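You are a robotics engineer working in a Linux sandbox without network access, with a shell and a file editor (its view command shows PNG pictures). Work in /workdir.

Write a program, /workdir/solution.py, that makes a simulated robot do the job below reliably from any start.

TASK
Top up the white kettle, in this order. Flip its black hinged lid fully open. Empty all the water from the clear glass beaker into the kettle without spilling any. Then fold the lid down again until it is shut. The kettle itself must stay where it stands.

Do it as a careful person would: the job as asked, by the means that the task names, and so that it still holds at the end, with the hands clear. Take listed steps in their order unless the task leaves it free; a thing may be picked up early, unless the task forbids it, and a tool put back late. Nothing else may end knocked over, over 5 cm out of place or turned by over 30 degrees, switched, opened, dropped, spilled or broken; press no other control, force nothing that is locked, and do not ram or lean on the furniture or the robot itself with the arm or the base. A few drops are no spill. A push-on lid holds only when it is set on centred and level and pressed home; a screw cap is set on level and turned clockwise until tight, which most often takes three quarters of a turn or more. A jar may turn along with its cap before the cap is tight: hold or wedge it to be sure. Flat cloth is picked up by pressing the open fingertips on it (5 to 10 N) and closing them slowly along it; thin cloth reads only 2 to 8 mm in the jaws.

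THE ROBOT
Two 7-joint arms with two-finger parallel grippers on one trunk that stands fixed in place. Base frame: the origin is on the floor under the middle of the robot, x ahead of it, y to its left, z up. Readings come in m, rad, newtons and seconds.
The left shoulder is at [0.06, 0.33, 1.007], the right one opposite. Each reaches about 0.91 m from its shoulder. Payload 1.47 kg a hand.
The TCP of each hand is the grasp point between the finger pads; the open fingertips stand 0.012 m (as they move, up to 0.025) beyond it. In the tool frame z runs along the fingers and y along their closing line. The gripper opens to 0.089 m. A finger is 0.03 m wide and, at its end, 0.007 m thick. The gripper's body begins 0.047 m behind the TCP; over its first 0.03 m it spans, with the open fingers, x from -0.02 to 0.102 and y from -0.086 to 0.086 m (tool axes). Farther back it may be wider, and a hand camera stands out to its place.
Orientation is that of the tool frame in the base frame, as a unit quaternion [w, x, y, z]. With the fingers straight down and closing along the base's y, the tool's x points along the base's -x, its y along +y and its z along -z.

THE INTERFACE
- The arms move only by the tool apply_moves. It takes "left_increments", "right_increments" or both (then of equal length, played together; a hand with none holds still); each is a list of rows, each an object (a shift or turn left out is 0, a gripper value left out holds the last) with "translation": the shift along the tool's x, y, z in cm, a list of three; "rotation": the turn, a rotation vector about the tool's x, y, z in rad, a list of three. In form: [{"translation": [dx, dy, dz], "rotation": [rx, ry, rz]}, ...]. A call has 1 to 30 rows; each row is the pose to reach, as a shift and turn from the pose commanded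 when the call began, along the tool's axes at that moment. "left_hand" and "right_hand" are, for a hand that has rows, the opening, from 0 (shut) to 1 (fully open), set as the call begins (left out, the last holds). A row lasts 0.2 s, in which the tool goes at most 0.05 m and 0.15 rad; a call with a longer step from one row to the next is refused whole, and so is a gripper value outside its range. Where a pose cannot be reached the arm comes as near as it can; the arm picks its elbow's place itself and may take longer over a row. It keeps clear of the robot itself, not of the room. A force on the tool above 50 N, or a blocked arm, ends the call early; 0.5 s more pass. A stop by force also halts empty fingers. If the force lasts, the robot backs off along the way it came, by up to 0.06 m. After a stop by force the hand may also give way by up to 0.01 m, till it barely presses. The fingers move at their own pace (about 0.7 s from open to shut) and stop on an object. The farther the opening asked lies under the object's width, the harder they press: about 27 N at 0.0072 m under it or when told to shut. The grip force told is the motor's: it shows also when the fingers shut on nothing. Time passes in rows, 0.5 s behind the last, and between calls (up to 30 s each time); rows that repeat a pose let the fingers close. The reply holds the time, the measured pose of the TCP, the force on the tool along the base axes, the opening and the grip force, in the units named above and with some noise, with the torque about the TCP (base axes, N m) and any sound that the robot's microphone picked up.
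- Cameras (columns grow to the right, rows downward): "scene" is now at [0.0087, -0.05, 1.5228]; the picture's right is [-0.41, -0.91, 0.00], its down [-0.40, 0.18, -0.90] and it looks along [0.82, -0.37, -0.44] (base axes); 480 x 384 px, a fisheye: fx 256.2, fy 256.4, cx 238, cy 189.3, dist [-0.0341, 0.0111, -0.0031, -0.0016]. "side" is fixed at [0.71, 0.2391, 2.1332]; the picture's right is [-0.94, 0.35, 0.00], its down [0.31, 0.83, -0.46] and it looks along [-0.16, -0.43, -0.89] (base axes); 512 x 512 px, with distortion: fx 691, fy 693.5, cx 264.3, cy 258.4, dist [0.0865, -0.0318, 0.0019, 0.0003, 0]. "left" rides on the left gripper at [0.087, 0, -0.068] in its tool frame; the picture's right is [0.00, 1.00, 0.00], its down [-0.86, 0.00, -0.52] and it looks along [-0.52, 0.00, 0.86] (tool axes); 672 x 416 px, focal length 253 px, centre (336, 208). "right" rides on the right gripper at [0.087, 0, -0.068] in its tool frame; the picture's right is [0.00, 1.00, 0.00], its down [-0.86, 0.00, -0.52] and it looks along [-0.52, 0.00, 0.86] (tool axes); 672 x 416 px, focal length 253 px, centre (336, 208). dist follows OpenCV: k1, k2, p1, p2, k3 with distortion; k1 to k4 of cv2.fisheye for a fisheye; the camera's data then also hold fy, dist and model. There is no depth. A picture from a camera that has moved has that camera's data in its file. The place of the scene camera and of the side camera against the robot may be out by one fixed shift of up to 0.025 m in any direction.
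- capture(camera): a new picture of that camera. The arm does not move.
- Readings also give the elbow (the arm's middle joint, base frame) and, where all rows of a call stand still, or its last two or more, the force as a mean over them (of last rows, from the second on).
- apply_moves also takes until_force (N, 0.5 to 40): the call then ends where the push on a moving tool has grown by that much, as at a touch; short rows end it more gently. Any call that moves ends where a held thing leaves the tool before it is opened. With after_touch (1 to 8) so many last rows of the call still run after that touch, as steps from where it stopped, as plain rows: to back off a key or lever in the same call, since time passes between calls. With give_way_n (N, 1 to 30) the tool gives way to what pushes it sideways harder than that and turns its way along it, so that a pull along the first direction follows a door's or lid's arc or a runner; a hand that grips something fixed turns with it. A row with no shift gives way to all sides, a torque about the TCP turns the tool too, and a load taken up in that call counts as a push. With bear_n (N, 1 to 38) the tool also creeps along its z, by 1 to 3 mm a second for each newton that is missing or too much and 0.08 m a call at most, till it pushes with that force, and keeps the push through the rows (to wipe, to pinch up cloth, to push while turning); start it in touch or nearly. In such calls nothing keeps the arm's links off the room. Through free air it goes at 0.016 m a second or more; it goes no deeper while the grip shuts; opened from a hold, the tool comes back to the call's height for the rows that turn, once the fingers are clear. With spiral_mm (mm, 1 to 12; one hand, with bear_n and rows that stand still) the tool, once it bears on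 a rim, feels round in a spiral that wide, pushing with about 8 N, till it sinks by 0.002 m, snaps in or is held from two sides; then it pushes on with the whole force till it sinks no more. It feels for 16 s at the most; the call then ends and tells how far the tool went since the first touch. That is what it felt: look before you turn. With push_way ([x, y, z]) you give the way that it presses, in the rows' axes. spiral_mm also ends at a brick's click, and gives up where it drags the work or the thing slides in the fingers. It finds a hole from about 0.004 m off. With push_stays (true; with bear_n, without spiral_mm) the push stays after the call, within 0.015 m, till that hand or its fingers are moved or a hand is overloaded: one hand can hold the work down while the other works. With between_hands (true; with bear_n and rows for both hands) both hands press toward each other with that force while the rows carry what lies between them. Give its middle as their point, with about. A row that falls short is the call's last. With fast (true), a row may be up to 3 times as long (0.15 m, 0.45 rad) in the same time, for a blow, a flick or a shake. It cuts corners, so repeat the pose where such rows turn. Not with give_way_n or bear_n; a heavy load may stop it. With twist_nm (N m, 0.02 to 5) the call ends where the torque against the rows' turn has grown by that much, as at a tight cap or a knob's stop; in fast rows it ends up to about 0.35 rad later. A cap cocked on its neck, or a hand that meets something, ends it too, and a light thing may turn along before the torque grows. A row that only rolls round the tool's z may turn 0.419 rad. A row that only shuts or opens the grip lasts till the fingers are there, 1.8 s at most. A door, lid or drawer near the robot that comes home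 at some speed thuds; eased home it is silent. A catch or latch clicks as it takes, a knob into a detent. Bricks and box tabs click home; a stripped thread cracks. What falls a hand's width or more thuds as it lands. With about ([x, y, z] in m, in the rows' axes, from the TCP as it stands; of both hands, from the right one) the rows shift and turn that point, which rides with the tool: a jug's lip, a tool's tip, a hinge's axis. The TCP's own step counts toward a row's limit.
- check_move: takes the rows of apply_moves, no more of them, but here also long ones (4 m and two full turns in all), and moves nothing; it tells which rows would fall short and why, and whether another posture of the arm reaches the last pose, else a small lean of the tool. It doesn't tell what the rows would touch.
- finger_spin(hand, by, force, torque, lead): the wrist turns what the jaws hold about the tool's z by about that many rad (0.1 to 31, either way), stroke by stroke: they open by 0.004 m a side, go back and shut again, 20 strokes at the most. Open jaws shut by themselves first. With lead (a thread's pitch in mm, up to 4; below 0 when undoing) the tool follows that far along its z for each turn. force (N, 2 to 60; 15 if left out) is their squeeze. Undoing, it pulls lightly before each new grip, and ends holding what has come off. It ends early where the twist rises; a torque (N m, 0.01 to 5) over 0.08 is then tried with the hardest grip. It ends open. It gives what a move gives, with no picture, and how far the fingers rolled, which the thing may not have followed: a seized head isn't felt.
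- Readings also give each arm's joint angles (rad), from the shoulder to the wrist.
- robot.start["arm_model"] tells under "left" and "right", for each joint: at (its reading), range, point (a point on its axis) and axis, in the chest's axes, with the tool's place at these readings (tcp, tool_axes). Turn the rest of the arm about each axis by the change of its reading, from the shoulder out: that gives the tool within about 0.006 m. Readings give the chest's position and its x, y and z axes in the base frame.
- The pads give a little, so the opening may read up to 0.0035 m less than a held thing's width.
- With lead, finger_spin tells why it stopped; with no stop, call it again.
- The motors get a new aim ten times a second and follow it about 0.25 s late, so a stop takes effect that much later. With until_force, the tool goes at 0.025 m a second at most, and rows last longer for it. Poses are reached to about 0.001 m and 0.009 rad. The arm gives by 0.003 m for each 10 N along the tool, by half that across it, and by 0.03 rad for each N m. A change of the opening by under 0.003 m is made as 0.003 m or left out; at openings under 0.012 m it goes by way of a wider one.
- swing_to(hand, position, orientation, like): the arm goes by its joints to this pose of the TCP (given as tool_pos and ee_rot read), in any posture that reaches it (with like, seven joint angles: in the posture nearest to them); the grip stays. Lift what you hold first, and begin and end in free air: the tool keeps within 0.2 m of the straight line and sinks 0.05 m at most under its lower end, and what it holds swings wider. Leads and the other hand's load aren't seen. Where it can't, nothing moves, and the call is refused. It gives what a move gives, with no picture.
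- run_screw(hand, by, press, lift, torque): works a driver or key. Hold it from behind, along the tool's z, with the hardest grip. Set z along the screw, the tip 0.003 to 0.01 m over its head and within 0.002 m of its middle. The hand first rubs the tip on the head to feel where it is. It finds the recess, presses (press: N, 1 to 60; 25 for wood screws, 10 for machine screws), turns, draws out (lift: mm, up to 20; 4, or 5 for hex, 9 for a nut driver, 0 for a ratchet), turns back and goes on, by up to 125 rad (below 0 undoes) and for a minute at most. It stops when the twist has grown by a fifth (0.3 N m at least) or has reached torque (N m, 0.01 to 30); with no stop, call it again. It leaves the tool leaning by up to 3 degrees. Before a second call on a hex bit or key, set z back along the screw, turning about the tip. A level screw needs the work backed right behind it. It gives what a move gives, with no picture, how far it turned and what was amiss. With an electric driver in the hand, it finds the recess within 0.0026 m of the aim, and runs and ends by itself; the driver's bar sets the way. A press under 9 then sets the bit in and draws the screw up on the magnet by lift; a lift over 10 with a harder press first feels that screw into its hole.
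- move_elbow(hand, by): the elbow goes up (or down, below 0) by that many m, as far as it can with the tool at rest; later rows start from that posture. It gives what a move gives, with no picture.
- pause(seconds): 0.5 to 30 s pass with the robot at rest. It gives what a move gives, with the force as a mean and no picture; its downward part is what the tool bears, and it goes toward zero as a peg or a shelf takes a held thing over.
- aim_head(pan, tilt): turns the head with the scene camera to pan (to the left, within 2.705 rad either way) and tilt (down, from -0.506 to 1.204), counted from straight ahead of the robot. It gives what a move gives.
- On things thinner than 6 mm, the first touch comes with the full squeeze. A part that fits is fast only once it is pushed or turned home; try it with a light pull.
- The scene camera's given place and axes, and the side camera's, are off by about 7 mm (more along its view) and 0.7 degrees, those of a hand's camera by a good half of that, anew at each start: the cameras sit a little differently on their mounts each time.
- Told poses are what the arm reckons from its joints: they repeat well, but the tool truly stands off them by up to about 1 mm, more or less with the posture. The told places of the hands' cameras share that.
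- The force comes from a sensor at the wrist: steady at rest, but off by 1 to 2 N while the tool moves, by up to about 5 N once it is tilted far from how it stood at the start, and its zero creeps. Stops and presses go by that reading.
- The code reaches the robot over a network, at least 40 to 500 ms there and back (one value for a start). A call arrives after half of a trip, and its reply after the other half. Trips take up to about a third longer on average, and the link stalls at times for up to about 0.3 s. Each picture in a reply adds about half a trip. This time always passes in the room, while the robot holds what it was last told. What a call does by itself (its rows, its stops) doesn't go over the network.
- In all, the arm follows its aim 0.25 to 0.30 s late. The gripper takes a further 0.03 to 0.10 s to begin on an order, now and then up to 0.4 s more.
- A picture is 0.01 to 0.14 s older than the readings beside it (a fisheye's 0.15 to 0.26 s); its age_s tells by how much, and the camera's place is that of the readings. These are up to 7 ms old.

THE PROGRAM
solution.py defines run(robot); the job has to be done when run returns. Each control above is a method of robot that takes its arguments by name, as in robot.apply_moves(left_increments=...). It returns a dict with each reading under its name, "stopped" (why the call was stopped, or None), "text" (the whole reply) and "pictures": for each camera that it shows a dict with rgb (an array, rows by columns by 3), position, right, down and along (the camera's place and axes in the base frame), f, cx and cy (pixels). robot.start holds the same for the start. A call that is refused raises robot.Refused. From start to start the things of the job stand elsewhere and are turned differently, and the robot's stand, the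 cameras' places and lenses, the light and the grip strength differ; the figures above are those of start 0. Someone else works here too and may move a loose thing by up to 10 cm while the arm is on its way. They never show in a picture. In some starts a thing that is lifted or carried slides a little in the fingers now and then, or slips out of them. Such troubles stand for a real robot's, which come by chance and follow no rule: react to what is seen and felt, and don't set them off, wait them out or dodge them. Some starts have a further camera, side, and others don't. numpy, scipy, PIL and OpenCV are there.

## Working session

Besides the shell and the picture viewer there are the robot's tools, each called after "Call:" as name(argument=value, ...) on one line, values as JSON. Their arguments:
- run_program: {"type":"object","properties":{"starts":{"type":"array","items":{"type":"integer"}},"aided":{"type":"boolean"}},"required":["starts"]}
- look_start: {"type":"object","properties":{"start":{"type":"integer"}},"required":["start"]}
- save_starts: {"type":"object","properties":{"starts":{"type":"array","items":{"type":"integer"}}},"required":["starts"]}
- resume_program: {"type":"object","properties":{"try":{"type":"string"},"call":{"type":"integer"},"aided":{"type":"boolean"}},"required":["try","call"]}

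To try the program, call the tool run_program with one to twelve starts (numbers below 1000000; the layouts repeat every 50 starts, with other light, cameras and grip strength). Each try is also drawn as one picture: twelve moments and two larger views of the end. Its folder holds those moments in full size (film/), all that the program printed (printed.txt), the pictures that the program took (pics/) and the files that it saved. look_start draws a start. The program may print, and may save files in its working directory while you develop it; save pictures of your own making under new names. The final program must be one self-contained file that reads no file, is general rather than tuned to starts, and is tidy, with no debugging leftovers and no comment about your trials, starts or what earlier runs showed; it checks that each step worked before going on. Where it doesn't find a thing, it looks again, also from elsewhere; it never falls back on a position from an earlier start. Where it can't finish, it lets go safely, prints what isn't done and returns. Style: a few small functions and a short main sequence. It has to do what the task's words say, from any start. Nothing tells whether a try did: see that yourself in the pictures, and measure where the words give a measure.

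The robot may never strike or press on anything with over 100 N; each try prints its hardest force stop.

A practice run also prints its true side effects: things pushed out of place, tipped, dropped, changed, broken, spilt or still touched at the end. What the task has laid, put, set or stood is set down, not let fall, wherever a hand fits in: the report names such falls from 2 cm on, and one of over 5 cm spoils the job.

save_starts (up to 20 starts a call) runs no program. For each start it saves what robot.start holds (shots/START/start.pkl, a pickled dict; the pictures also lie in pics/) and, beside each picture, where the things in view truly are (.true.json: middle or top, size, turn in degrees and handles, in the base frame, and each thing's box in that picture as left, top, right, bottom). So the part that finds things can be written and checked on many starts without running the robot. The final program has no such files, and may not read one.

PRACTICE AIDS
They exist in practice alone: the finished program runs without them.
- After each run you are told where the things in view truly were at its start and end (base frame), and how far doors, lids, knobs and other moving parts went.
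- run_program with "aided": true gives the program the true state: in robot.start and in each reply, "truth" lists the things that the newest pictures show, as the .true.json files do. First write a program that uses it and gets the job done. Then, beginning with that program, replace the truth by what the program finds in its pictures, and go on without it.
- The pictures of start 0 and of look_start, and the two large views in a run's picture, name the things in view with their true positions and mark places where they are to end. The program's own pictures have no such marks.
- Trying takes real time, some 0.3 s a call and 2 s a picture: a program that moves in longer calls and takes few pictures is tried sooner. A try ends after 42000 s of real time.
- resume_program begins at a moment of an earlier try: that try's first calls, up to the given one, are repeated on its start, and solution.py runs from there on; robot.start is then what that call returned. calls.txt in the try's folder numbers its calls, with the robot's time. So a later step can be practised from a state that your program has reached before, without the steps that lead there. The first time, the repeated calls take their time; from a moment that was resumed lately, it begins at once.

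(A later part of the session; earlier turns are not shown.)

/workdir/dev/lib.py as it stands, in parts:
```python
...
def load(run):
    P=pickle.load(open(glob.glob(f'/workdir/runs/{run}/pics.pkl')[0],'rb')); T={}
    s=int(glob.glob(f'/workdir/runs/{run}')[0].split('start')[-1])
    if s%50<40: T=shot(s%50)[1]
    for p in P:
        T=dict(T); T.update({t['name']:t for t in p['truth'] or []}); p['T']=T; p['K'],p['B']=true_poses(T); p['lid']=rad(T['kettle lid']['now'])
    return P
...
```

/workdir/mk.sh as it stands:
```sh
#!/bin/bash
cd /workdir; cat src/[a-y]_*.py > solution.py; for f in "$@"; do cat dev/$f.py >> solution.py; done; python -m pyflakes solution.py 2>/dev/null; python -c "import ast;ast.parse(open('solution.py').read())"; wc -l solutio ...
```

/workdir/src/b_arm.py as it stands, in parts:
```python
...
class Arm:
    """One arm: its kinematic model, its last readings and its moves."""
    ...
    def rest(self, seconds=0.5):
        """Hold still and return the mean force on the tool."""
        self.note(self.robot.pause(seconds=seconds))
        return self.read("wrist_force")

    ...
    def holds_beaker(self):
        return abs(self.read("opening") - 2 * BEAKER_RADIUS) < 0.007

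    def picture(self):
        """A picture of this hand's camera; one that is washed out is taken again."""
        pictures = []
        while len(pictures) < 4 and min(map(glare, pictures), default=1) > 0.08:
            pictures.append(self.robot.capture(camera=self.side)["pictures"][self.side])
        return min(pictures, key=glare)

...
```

Call:
run_program(starts=[17,12,14,16,19,23,24,26])

```text
start 17: the program ran to its end; ended at 536 s after 279 calls; force stops 0; side effects: none; picture: runs/031_start17/film.png
truly, at the start (base frame, m): kettle lid middle [0.152, 0.638, 1.099], turned to -0.0 degrees (shut 0.0, open 82.0); glass beaker middle [0.511, 0.419, 0.946], turned 60.0 degrees; kettle middle [0.157, 0.611, 0.998], turned -78.0 degrees
truly, at the end (base frame, m): kettle lid middle [0.153, 0.638, 1.099], turned to -0.0 degrees (shut 0.0, open 82.0); glass beaker middle [0.51, 0.419, 0.946], turned 60.0 degrees; kettle middle [0.159, 0.61, 0.998], turned -76.0 degrees
truly, parts that move: kettle lid turns from 0 (shut) to 82 (open) degrees: -0 at the start, -0 to 82 on the way, -0 at the end; kettle switch turns from 0 (shut) to 14 (open) degrees: -0 at the start, -0 to -0 on the way, 0 at the end; capsule caps slides from 0 (shut) to 6 (open) mm: 0 at the start, 0 to 0 on the way, 0 at the end; compounding scale tare key slides from 0 (shut) to 2 (open) mm: -0 at the start, -0 to -0 on the way, -0 at the end
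  K2 0.40 (0.150 0.643 -78.1) lid 1.6
  B2 0.50 [0.512 0.419]
survey True 51s
  plan turn the lid [ 0.  61.4] [[0.17, 0.94, 0.94, 0.52], 'l']
  K1 0.37 (0.152 0.640 -77.6) lid 0.2
  K3 0.31 (0.151 0.642 -77.8) lid 1.2
  strain l 10  went 1: 3 7 8 10 side 4 
  plan hold the kettle down [  5.3 127.1] [[3.6, 1.65, 1.65, 0.29], [0.47, 0.1, 0.6], 'l', 'r']
  strain r 20  went 1: 3 5 7 9 11 13 15 16 19 20 side 4 
open_lid: the left arm found no way to its raised posture
  K2 0.40 (0.151 0.642 -77.9) lid 1.6
  plan turn the lid [ 0.  63.1] [[0.46, 0.86, 0.86, 0.28], 'l']
  K1 0.38 (0.153 0.641 -77.6) lid 0.9
  K3 0.31 (0.152 0.642 -77.8) lid 1.3
  strain l 10  went 1: 0 4 4 9 11 side 4 
  plan hold the kettle down [  5.3 127.3] [[3.6, 1.65, 1.65, 0.29], [0.46, 0.1, 0.6], 'l', 'r']
  strain r 20  went 1: 3 5 7 8 10 13 15 17 19 19 19 19 19 19 19 19 19 19 19 19 19 19 19 19 19 19 19 19 19 19 19 19 19 19 19 19 19 19 19 19 side 4 
open_lid: the left arm found no way to its raised posture
  ! right 282s miss 34.9 None ['row 15 (row 15: the arm is stretched; short by 0.007 m and 0.0 rad)'] [ 1.5  0.5 -0.4]
  K2 0.40 (0.152 0.641 -77.9) lid 2.2
  plan turn the lid [ 0.  60.7] [[0.28, 0.59, 0.59, 0.55], 'l']
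  K1 0.34 (0.154 0.640 -77.5) lid 1.1
  K3 0.32 (0.153 0.641 -78.0) lid 2.1
  strain l 10  went 2: 3 8 9 11 side 5 
  plan turn the lid [ 0.  59.5] [[0.6, 0.77, 0.77, 0.51], 'l']
  K1 0.39 (0.155 0.640 -77.3) lid 0.9
  K3 0.27 (0.152 0.641 -77.9) lid 2.7
  strain l 37  went 11: 4 10 9 2 2 side 3 
  strain l 1.6  went 4: 0.5 0.3 0.4 0.7 2.8 side 1 
  K2 0.45 (0.152 0.641 -77.3) lid 79.6
open_lid True 390s
  B2 0.50 [0.512 0.419]
  plan pour [  3.8 118.3] [[0.86, 0.44, -1.86, 0.3, 0.39, 0.05, -0.01, 0.03, -0.0, 0.12], 'l']
  B1 0.41 [0.512 0.419]
  slid [-1. -0. -0.] 
  slid [-1. -0. -1.] 
  slid [-1. -0. -0.] 
empty_beaker True 476s
  K2 0.44 (0.152 0.641 -77.1) lid 79.7
  plan turn the lid [ 0.  77.5] [[0.2, 1.23, 1.23, 0.18], 'l']
  K1 0.38 (0.155 0.635 -76.9) lid 78.2
  K3 0.35 (0.152 0.641 -76.9) lid 79.7
  strain l 37 click went 7: 1 3 8 10 14 13 16 side 2 
  K2 0.41 (0.152 0.642 -76.6) lid 1.7
shut_lid True 534s
clear_hands True 536s
The kettle is topped up and shut.

start 12: the program ran to its end; ended at 354 s after 207 calls; force stops 0; side effects: none; picture: runs/031_start12/film.png
truly, at the start (base frame, m): kettle lid middle [0.627, 0.222, 1.099], turned to -0.0 degrees (shut 0.0, open 82.0); glass beaker middle [0.611, -0.233, 0.946], turned 115.0 degrees; kettle middle [0.651, 0.236, 0.998], turned 30.0 degrees
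truly, at the end (base frame, m): kettle lid middle [0.631, 0.224, 1.099], turned to -0.0 degrees (shut 0.0, open 82.0); glass beaker middle [0.611, -0.232, 0.946], turned 115.0 degrees; kettle middle [0.656, 0.237, 0.998], turned 29.0 degrees
truly, parts that move: kettle lid turns from 0 (shut) to 82 (open) degrees: -0 at the start, -0 to 82 on the way, -0 at the end; kettle switch turns from 0 (shut) to 14 (open) degrees: -0 at the start, -0 to -0 on the way, 0 at the end; capsule press lever turns from -50 (shut) to 0 (open) degrees: -50 at the start, -50 to -50 on the way, -50 at the end; capsule caps slides from 0 (shut) to 6 (open) mm: 0 at the start, 0 to 0 on the way, 0 at the end; capsule press plate slides from -100 (shut) to 2 (open) mm: -96 at the start, -96 to -96 on the way, -96 at the end; compounding scale tare key slides from 0 (shut) to 2 (open) mm: -0 at the start, -0 to -0 on the way, -0 at the end
  K2 0.38 (0.625 0.220 29.8) lid 2.8
  B2 0.49 [ 0.612 -0.233]
survey True 56s
  plan turn the lid [ 0.1 84.6] [[-1.39, 0.34, 0.33, 0.42], 'l']
  K1 0.27 (0.625 0.219 30.0) lid 1.6
  K3 0.33 (0.625 0.220 29.9) lid 2.5
  strain l 10  went 2: 1 2 4 5 9 13 side 5 
  plan hold the kettle down [32.4  0.5] [[0.33, 0.52, 0.52, 0.29], [-1.16, 0.54, 0.5], 'r', 'l']
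  strain l 20  went 0: 3 6 9 11 14 16 19 22 side 3 
  strain r 37  went 18: 2 5 8 11 12 13 -1 side 1 
  plan turn the lid [ 0.1 83.2] [[-1.42, 0.35, 0.35, 0.42], 'l']
  K1 0.27 (0.626 0.219 29.7) lid 4.4
  K3 0.31 (0.625 0.220 30.0) lid 4.6
  strain l 37  went 10: 3 4 4 3 3 3 side 2 
  strain l 1.6  went 4: 0.7 0.9 0.8 1.4 1.1 2.1 side 1 
  K2 0.30 (0.627 0.221 29.5) lid 80.8
open_lid True 206s
  B2 0.50 [ 0.612 -0.233]
  plan pour [2.4 2.7] [[0.41, 0.39, 1.3, 0.59, 0.67, 0.02, -0.01, -0.08, -0.11, 0.01], 'l']
  B1 0.48 [ 0.613 -0.233]
  slid [0. 0. 0.] (kept)
  slid [-1. -0. -0.] 
  slid [-2. -0. -0.] 
empty_beaker True 295s
  K2 0.30 (0.627 0.221 29.7) lid 80.6
  plan turn the lid [ 0.1 71.1] [[-1.54, 0.35, 0.34, 0.36], 'l']
  K1 0.26 (0.631 0.220 31.1) lid 77.2
  K3 0.25 (0.628 0.221 29.4) lid 82.3
  strain l 37 click went 4: 6 7 10 12 13 14 side 3 
  K2 0.37 (0.629 0.222 28.9) lid 2.9
shut_lid True 350s
clear_hands True 354s
The kettle is topped up and shut.

start 14: the program ran to its end; ended at 334 s after 171 calls; force stops 0; side effects: none; picture: runs/031_start14/film.png
truly, at the start (base frame, m): kettle lid middle [0.601, 0.11, 1.099], turned to -0.0 degrees (shut 0.0, open 82.0); glass beaker middle [0.59, -0.238, 0.946], turned 52.0 degrees; kettle middle [0.626, 0.122, 0.998], turned 27.0 degrees
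truly, at the end (base frame, m): kettle lid middle [0.604, 0.111, 1.099], turned to -0.0 degrees (shut 0.0, open 82.0); glass beaker middle [0.59, -0.239, 0.946], turned 52.0 degrees; kettle middle [0.63, 0.123, 0.998], turned 26.0 degrees
truly, parts that move: kettle lid turns from 0 (shut) to 82 (open) degrees: -0 at the start, -0 to 82 on the way, -0 at the end; kettle switch turns from 0 (shut) to 14 (open) degrees: -0 at the start, -0 to -0 on the way, 0 at the end; compounding scale tare key slides from 0 (shut) to 2 (open) mm: -0 at the start, -0 to -0 on the way, -0 at the end
  K2 0.39 (0.599 0.107 26.9) lid 1.8
  B2 0.50 [ 0.592 -0.241]
survey True 56s
  plan turn the lid [ 0. 51.] [[-1.45, 0.43, 0.43, 0.4], 'l']
  K1 0.27 (0.599 0.107 27.3) lid 1.3
  K3 0.35 (0.599 0.107 27.0) lid 1.7
  strain l 10  went 1: 1 2 2 4 5 10 side 2 
  plan hold the kettle down [7.5 0.4] [[0.79, 0.7, 0.7, 0.36], [-1.02, 0.54, 0.25], 'r', 'l']
  strain l 20  went 0: 3 6 8 11 13 16 18 21 side 4 
  strain r 37  went 11: 2 4 4 4 4 4 side 4 
  plan turn the lid [ 0.  50.3] [[-1.39, 0.42, 0.43, 0.53], 'l']
  K1 0.29 (0.600 0.108 26.7) lid 4.3
  K3 0.31 (0.599 0.107 26.9) lid 2.8
  strain l 37  went 9: 1 5 4 4 4 side 2 
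  strain l 1.6  went 1: 0.7 1.7 side 1 
  K2 0.35 (0.601 0.108 26.4) lid 80.5
open_lid True 196s
  B2 0.50 [ 0.592 -0.24 ]
  plan pour [2.4 2.1] [[-0.6, 0.44, -0.97, -0.37, -0.63, 0.02, -0.01, -0.0, 0.0, 0.07], 'r']
  B1 0.49 [ 0.59  -0.239]
  slid [-0. -0.  1.] 
  slid [-0. -0.  1.] 
  slid [-1.  0.  0.] 
empty_beaker True 278s
  K2 0.35 (0.601 0.108 26.5) lid 80.7
  plan turn the lid [ 0.  45.9] [[-1.45, 0.43, 0.43, 0.46], 'l']
  K1 0.25 (0.605 0.109 27.6) lid 74.8
  K3 0.29 (0.601 0.108 26.3) lid 82.4
  strain l 37 click went 4: 4 7 9 10 12 11 side 4 
  K2 0.38 (0.602 0.109 26.0) lid 1.7
shut_lid True 331s
clear_hands True 334s
The kettle is topped up and shut.

start 16: the program ran to its end; ended at 391 s after 176 calls; force stops 0; side effects: none; picture: runs/031_start16/film.png
truly, at the start (base frame, m): kettle lid middle [0.583, -0.162, 1.099], turned to -0.0 degrees (shut 0.0, open 82.0); glass beaker middle [0.699, -0.403, 0.946], turned 14.0 degrees; kettle middle [0.578, -0.134, 0.998], turned 100.0 degrees
truly, at the end (base frame, m): kettle lid middle [0.584, -0.166, 1.099], turned to -0.0 degrees (shut 0.0, open 82.0); glass beaker middle [0.696, -0.406, 0.946], turned 12.0 degrees; kettle middle [0.58, -0.138, 0.998], turned 100.0 degrees
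truly, parts that move: kettle lid turns from 0 (shut) to 82 (open) degrees: -0 at the start, -0 to 82 on the way, -0 at the end; kettle switch turns from 0 (shut) to 14 (open) degrees: -0 at the start, -0 to -0 on the way, 0 at the end; tube crimper front jaw slides from -40 (shut) to 1 (open) mm: -33.2 at the start, -33.2 to -33.2 on the way, -33.2 at the end; tube crimper lever turns from -50 (shut) to 0 (open) degrees: -50 at the start, -50 to -50 on the way, -50 at the end; compounding scale tare key slides from 0 (shut) to 2 (open) mm: -0 at the start, -0 to -0 on the way, -0 at the end
  K2 0.36 (0.585 -0.168 100.3) lid 1.0
  B2 0.46 [ 0.698 -0.408]
survey True 56s
  plan turn the lid [0.1 0. ] [[-1.39, 0.57, 0.57, 0.24], 'r']
  K1 0.34 (0.584 -0.167 100.3) lid 1.1
  K3 0.35 (0.584 -0.168 100.4) lid 1.0
  strain r 10  went 1: -1 1 1 2 8 10 side 3 
  plan hold the kettle down [77.5  0. ] [[-0.18, 0.42, 0.42, 0.37], [-0.0, 0.72, 0.26], 'r', 'l']
  strain l 20  went 0: 3 4 6 8 10 12 13 15 17 19 20 side 3 
  strain r 37  went 11: 3 8 10 12 0 side 2 
  plan turn the lid [0.1 0. ] [[-1.39, 0.57, 0.57, 0.24], 'r']
  K1 0.35 (0.585 -0.169 99.7) lid 4.1
  K3 0.34 (0.585 -0.168 99.9) lid 3.6
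  strain r 37  went 9: 2 4 3 3 3 side 3 
  strain r 1.6  went 5: -0.2 0.8 0.8 0.9 1.2 2.2 side 1 
  K2 0.35 (0.585 -0.170 100.2) lid 81.1
open_lid True 236s
  B2 0.46 [ 0.699 -0.408]
  plan pour [84.9  3. ] [[0.33, 0.48, 1.53, 0.38, 0.86, 0.02, -0.01, -0.01, 0.0, 0.03], 'r']
  B1 0.42 [ 0.699 -0.406]
  slid [-1.  0. -6.] 
  slid [-1. -0. -6.] 
  slid [-1. -0. -5.] 
empty_beaker True 323s
  K2 0.34 (0.585 -0.170 100.2) lid 81.0
  plan turn the lid [0. 0.] [[-1.01, 0.97, 0.97, 0.34], 'r']
  K1 0.44 (0.586 -0.167 100.0) lid 81.5
  K3 0.35 (0.586 -0.170 99.7) lid 82.0
  strain r 37 click went 6: 3 5 7 8 10 12 14 13 side 2 
  K2 0.35 (0.586 -0.172 99.9) lid 1.1
shut_lid True 386s
clear_hands True 391s
The kettle is topped up and shut.

start 19: the program ran to its end; ended at 251 s after 130 calls; force stops 0; side effects: none; picture: runs/031_start19/film.png
truly, at the start (base frame, m): kettle lid middle [0.632, 0.114, 1.099], turned to -0.0 degrees (shut 0.0, open 82.0); glass beaker middle [0.709, -0.223, 0.946], turned -66.0 degrees; kettle middle [0.633, 0.142, 0.998], turned 90.0 degrees
truly, at the end (base frame, m): kettle lid middle [0.632, 0.115, 1.099], turned to -0.0 degrees (shut 0.0, open 82.0); glass beaker middle [0.71, -0.224, 0.946], turned -66.0 degrees; kettle middle [0.634, 0.143, 0.998], turned 89.0 degrees
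truly, parts that move: kettle lid turns from 0 (shut) to 82 (open) degrees: -0 at the start, -0 to 82 on the way, -0 at the end; kettle switch turns from 0 (shut) to 14 (open) degrees: -0 at the start, -0 to -0 on the way, 0 at the end; compounding scale tare key slides from 0 (shut) to 2 (open) mm: -0 at the start, -0 to -0 on the way, -0 at the end; tube crimper front jaw slides from -40 (shut) to 1 (open) mm: -33.2 at the start, -33.2 to -33.2 on the way, -33.2 at the end; tube crimper lever turns from -50 (shut) to 0 (open) degrees: -50 at the start, -50 to -50 on the way, -50 at the end
  K2 0.37 (0.633 0.109 90.2) lid 1.7
  B2 0.49 [ 0.709 -0.225]
survey True 54s
  plan turn the lid [0.  0.8] [[-1.06, 0.94, 0.94, 0.06], 'l']
  K1 0.45 (0.634 0.111 90.3) lid 0.5
  K3 0.35 (0.634 0.110 90.3) lid 0.8
  strain l 10  went 9: 2 5 7 -0 -0 0 1 2 3 side 3 
  strain l 1.6  went 6: 0.1 1.1 1.4 0.7 1.2 0.9 1.0 side 2 
  K2 0.38 (0.632 0.111 88.9) lid 81.0
open_lid True 111s
  B2 0.49 [ 0.709 -0.225]
  plan pour [5.6 2.9] [[-0.45, 0.39, 0.9, 0.51, 0.89, 0.03, -0.01, 0.01, -0.05, 0.12], 'r']
  B1 0.44 [ 0.709 -0.224]
  slid [0. 0. 0.] (kept)
  slid [ 1. -1.  1.] 
  slid [ 0. -1.  1.] 
empty_beaker True 193s
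  K2 0.39 (0.632 0.111 88.8) lid 81.1
  plan turn the lid [0.  0.7] [[-1.07, 0.83, 0.83, 0.29], 'l']
  K1 0.38 (0.633 0.115 89.4) lid 78.4
  K3 0.36 (0.632 0.111 88.8) lid 80.9
  strain l 37 click went 6: 2 4 5 7 9 9 10 side 3 
  K2 0.36 (0.633 0.110 88.8) lid 1.4
shut_lid True 248s
clear_hands True 251s
The kettle is topped up and shut.

start 23: the program ran to its end; ended at 272 s after 121 calls; force stops 0; side effects: none; picture: runs/031_start23/film.png
truly, at the start (base frame, m): kettle lid middle [0.639, -0.178, 1.099], turned to -0.0 degrees (shut 0.0, open 82.0); glass beaker middle [0.765, -0.429, 0.946], turned -16.0 degrees; kettle middle [0.633, -0.15, 0.998], turned 104.0 degrees
truly, at the end (base frame, m): kettle lid middle [0.641, -0.181, 1.099], turned to -0.0 degrees (shut 0.0, open 82.0); glass beaker middle [0.765, -0.43, 0.946], turned -16.0 degrees; kettle middle [0.635, -0.153, 0.998], turned 102.0 degrees
truly, parts that move: kettle lid turns from 0 (shut) to 82 (open) degrees: -0 at the start, -0 to 82 on the way, -0 at the end; kettle switch turns from 0 (shut) to 14 (open) degrees: -0 at the start, -0 to -0 on the way, 0 at the end; tube crimper lever turns from -50 (shut) to 0 (open) degrees: -50 at the start, -50 to -50 on the way, -50 at the end; compounding scale tare key slides from 0 (shut) to 2 (open) mm: -0 at the start, -0 to -0 on the way, -0 at the end; tube crimper front jaw slides from -40 (shut) to 1 (open) mm: -33.2 at the start, -33.2 to -33.2 on the way, -33.2 at the end; tube crimper rear jaw slides from -40 (shut) to 1 (open) mm: -33.2 at the start, -33.2 to -33.2 on the way, -33.2 at the end
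  K2 0.38 (0.640 -0.183 103.6) lid 1.3
  B2 0.51 [ 0.765 -0.431]
survey True 56s
  plan turn the lid [0.4 0. ] [[-0.77, 0.92, 0.92, 0.32], 'r']
  K1 0.43 (0.640 -0.182 103.8) lid 0.8
  K3 0.40 (0.640 -0.182 103.7) lid 0.9
  strain r 10  went 10: 2 6 -2 -2 0 3 3 3 3 side 3 
  strain r 1.6  went 0: 1.8 side 1 
  K2 0.36 (0.641 -0.185 102.8) lid 80.6
open_lid True 117s
  B2 0.51 [ 0.765 -0.431]
  plan pour [108.8   4.9] [[-0.33, 0.53, 1.19, 0.09, 1.39, 0.11, -0.01, -0.02, -0.06, 0.04], 'r']
  B1 0.50 [ 0.765 -0.431]
  slid [-0. -0. -1.] 
  slid [-0. -0. -1.] 
  slid [-0. -0. -1.] 
empty_beaker True 208s
  K2 0.35 (0.641 -0.186 102.9) lid 80.9
  plan turn the lid [0.5 0. ] [[-1.11, 0.96, 0.96, 0.36], 'r']
  K1 0.41 (0.640 -0.183 102.8) lid 80.8
  K3 0.35 (0.641 -0.185 102.7) lid 80.8
  strain r 37 click went 11: 0 1 1 3 4 6 6 7 side 3 
  K2 0.38 (0.642 -0.186 102.0) lid 1.3
shut_lid True 268s
clear_hands True 271s
The kettle is topped up and shut.

start 24: the program ran to its end; ended at 388 s after 179 calls; force stops 0; side effects: none; picture: runs/031_start24/film.png
truly, at the start (base frame, m): kettle lid middle [0.658, -0.001, 1.099], turned to -0.0 degrees (shut 0.0, open 82.0); glass beaker middle [0.58, -0.266, 0.946], turned -17.0 degrees; kettle middle [0.665, -0.028, 0.998], turned -73.0 degrees
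truly, at the end (base frame, m): kettle lid middle [0.657, -0.001, 1.099], turned to -0.0 degrees (shut 0.0, open 82.0); glass beaker middle [0.58, -0.266, 0.946], turned -23.0 degrees; kettle middle [0.665, -0.028, 0.998], turned -71.0 degrees
truly, parts that move: kettle lid turns from 0 (shut) to 82 (open) degrees: -0 at the start, -0 to 82 on the way, -0 at the end; kettle switch turns from 0 (shut) to 14 (open) degrees: -0 at the start, -0 to -0 on the way, 0 at the end; compounding scale tare key slides from 0 (shut) to 2 (open) mm: -0 at the start, -0 to -0 on the way, -0 at the end
  K2 0.33 (0.654 0.004 -72.3) lid 1.8
  B2 0.46 [ 0.579 -0.262]
survey True 55s
  plan turn the lid [1.2 0. ] [[1.27, 0.88, 0.88, 0.27], 'r']
  K1 0.43 (0.656 0.004 -72.5) lid 0.8
  K3 0.35 (0.655 0.004 -72.5) lid 0.5
  strain r 10  went 1: 2 4 7 9 10 side 2 
  plan hold the kettle down [0.  1.2] [[0.3, 0.64, 0.64, 0.07], [0.28, 0.69, 0.18], 'l', 'r']
  strain r 20  went 0: 2 4 6 7 9 11 13 15 16 18 20 side 6 
  strain l 37  went 19: 2 6 9 11 13 -0 side 3 
  plan turn the lid [1.3 0. ] [[1.31, 0.74, 0.74, 0.51], 'r']
  K1 0.36 (0.656 0.005 -71.3) lid 3.8
  K3 0.29 (0.655 0.005 -72.6) lid 2.9
  strain r 37  went 10: 3 4 4 4 3 side 1 
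  strain r 1.6  went 3: 1.5 1.5 1.3 1.7 side 1 
  K2 0.28 (0.656 0.002 -72.0) lid 81.5
open_lid True 222s
  B2 0.47 [ 0.58  -0.262]
  plan pour [3.  5.4] [[-0.0, 0.48, -0.71, -0.49, -0.91, 0.03, -0.01, -0.15, -0.05, 0.09], 'l']
  B1 0.49 [ 0.582 -0.268]
  slid [-2. -0.  2.] 
  slid [-2. -0.  2.] 
  slid [-3.  0.  2.] 
empty_beaker True 315s
  K2 0.27 (0.656 0.001 -71.8) lid 80.9
  plan turn the lid [0.9 0. ] [[1.12, 0.81, 0.81, 0.52], 'r']
  K1 0.33 (0.656 -0.000 -71.2) lid 77.9
  K3 0.28 (0.655 0.001 -71.3) lid 80.9
  strain r 37 click went 7: 1 2 3 5 7 9 11 11 side 6 
  K2 0.30 (0.656 0.001 -71.4) lid 3.6
shut_lid True 384s
clear_hands True 387s
The kettle is topped up and shut.

start 26: the program ran to its end; ended at 350 s after 184 calls; force stops 0; side effects: none; picture: runs/031_start26/film.png
truly, at the start (base frame, m): kettle lid middle [0.693, 0.134, 1.099], turned to -0.0 degrees (shut 0.0, open 82.0); glass beaker middle [0.786, -0.511, 0.946], turned -50.0 degrees; kettle middle [0.697, 0.161, 0.998], turned 83.0 degrees
truly, at the end (base frame, m): kettle lid middle [0.694, 0.136, 1.099], turned to -0.0 degrees (shut 0.0, open 82.0); glass beaker middle [0.787, -0.511, 0.946], turned -49.0 degrees; kettle middle [0.699, 0.164, 0.998], turned 81.0 degrees
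truly, parts that move: kettle lid turns from 0 (shut) to 82 (open) degrees: -0 at the start, -0 to 82 on the way, -0 at the end; kettle switch turns from 0 (shut) to 14 (open) degrees: -0 at the start, -0 to -0 on the way, 0 at the end; tube crimper lever turns from -50 (shut) to 0 (open) degrees: -50 at the start, -50 to -50 on the way, -50 at the end; compounding scale tare key slides from 0 (shut) to 2 (open) mm: -0 at the start, -0 to -0 on the way, -0 at the end; capsule caps slides from 0 (shut) to 6 (open) mm: 0 at the start, 0 to 0 on the way, 0 at the end; tube crimper front jaw slides from -40 (shut) to 1 (open) mm: -33.2 at the start, -33.2 to -33.2 on the way, -33.2 at the end; tube crimper rear jaw slides from -40 (shut) to 1 (open) mm: -33.2 at the start, -33.2 to -33.2 on the way, -33.2 at the end; capsule press lever turns from -50 (shut) to 0 (open) degrees: -50 at the start, -50 to -50 on the way, -50 at the end
  K2 0.37 (0.694 0.130 82.7) lid 2.1
  B2 0.47 [ 0.785 -0.509]
survey True 56s
  plan turn the lid [0.  5.2] [[-1.15, 0.91, 0.91, 0.13], 'l']
  K1 0.43 (0.695 0.131 83.0) lid 0.8
  K3 0.38 (0.694 0.130 83.0) lid 0.8
  strain l 10  went 2: 1 4 4 5 6 7 11 side 3 
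  plan hold the kettle down [4.9 0. ] [[-0.46, 0.51, 0.51, 0.43], [-0.3, 0.69, 0.6], 'r', 'l']
  strain l 20  went 0: 3 4 7 8 10 12 14 16 18 20 side 5 
  strain r 37  went 25: 1 3 6 11 12 13 15 16 -0 side 5 
  ! right 140s miss 9.0 None [] [-3.3  3.3  0.6]
  plan turn the lid [0.  5.3] [[-1.15, 0.69, 0.69, 0.27], 'l']
  K1 0.39 (0.694 0.130 82.9) lid 4.2
  K3 0.37 (0.694 0.130 82.8) lid 3.3
  strain l 37  went 9: 3 4 3 3 3 side 2 
  strain l 1.6  went 4: 0.9 0.7 1.2 1.5 1.9 side 3 
  K2 0.36 (0.694 0.132 82.6) lid 80.8
open_lid True 205s
  B2 0.46 [ 0.785 -0.509]
  plan pour [119.2   3.9] [[0.27, 0.57, 0.41, 0.0, 1.42, 0.06, -0.01, -0.1, -0.04, 0.08], 'r']
  B1 0.43 [ 0.785 -0.512]
  slid [ 2. -0. -1.] 
  slid [ 2.  0. -1.] 
  slid [ 2. -0. -1.] 
empty_beaker True 292s
  K2 0.37 (0.694 0.132 82.7) lid 80.7
  plan turn the lid [0.  5.8] [[-0.94, 0.88, 0.88, 0.38], 'l']
  K1 0.37 (0.694 0.136 82.3) lid 78.2
  K3 0.35 (0.694 0.133 82.5) lid 80.4
  strain l 37 click went 7: 2 4 6 8 9 11 13 13 side 0 
  K2 0.38 (0.695 0.133 81.2) lid 1.5
shut_lid True 347s
clear_hands True 350s
The kettle is topped up and shut.
```

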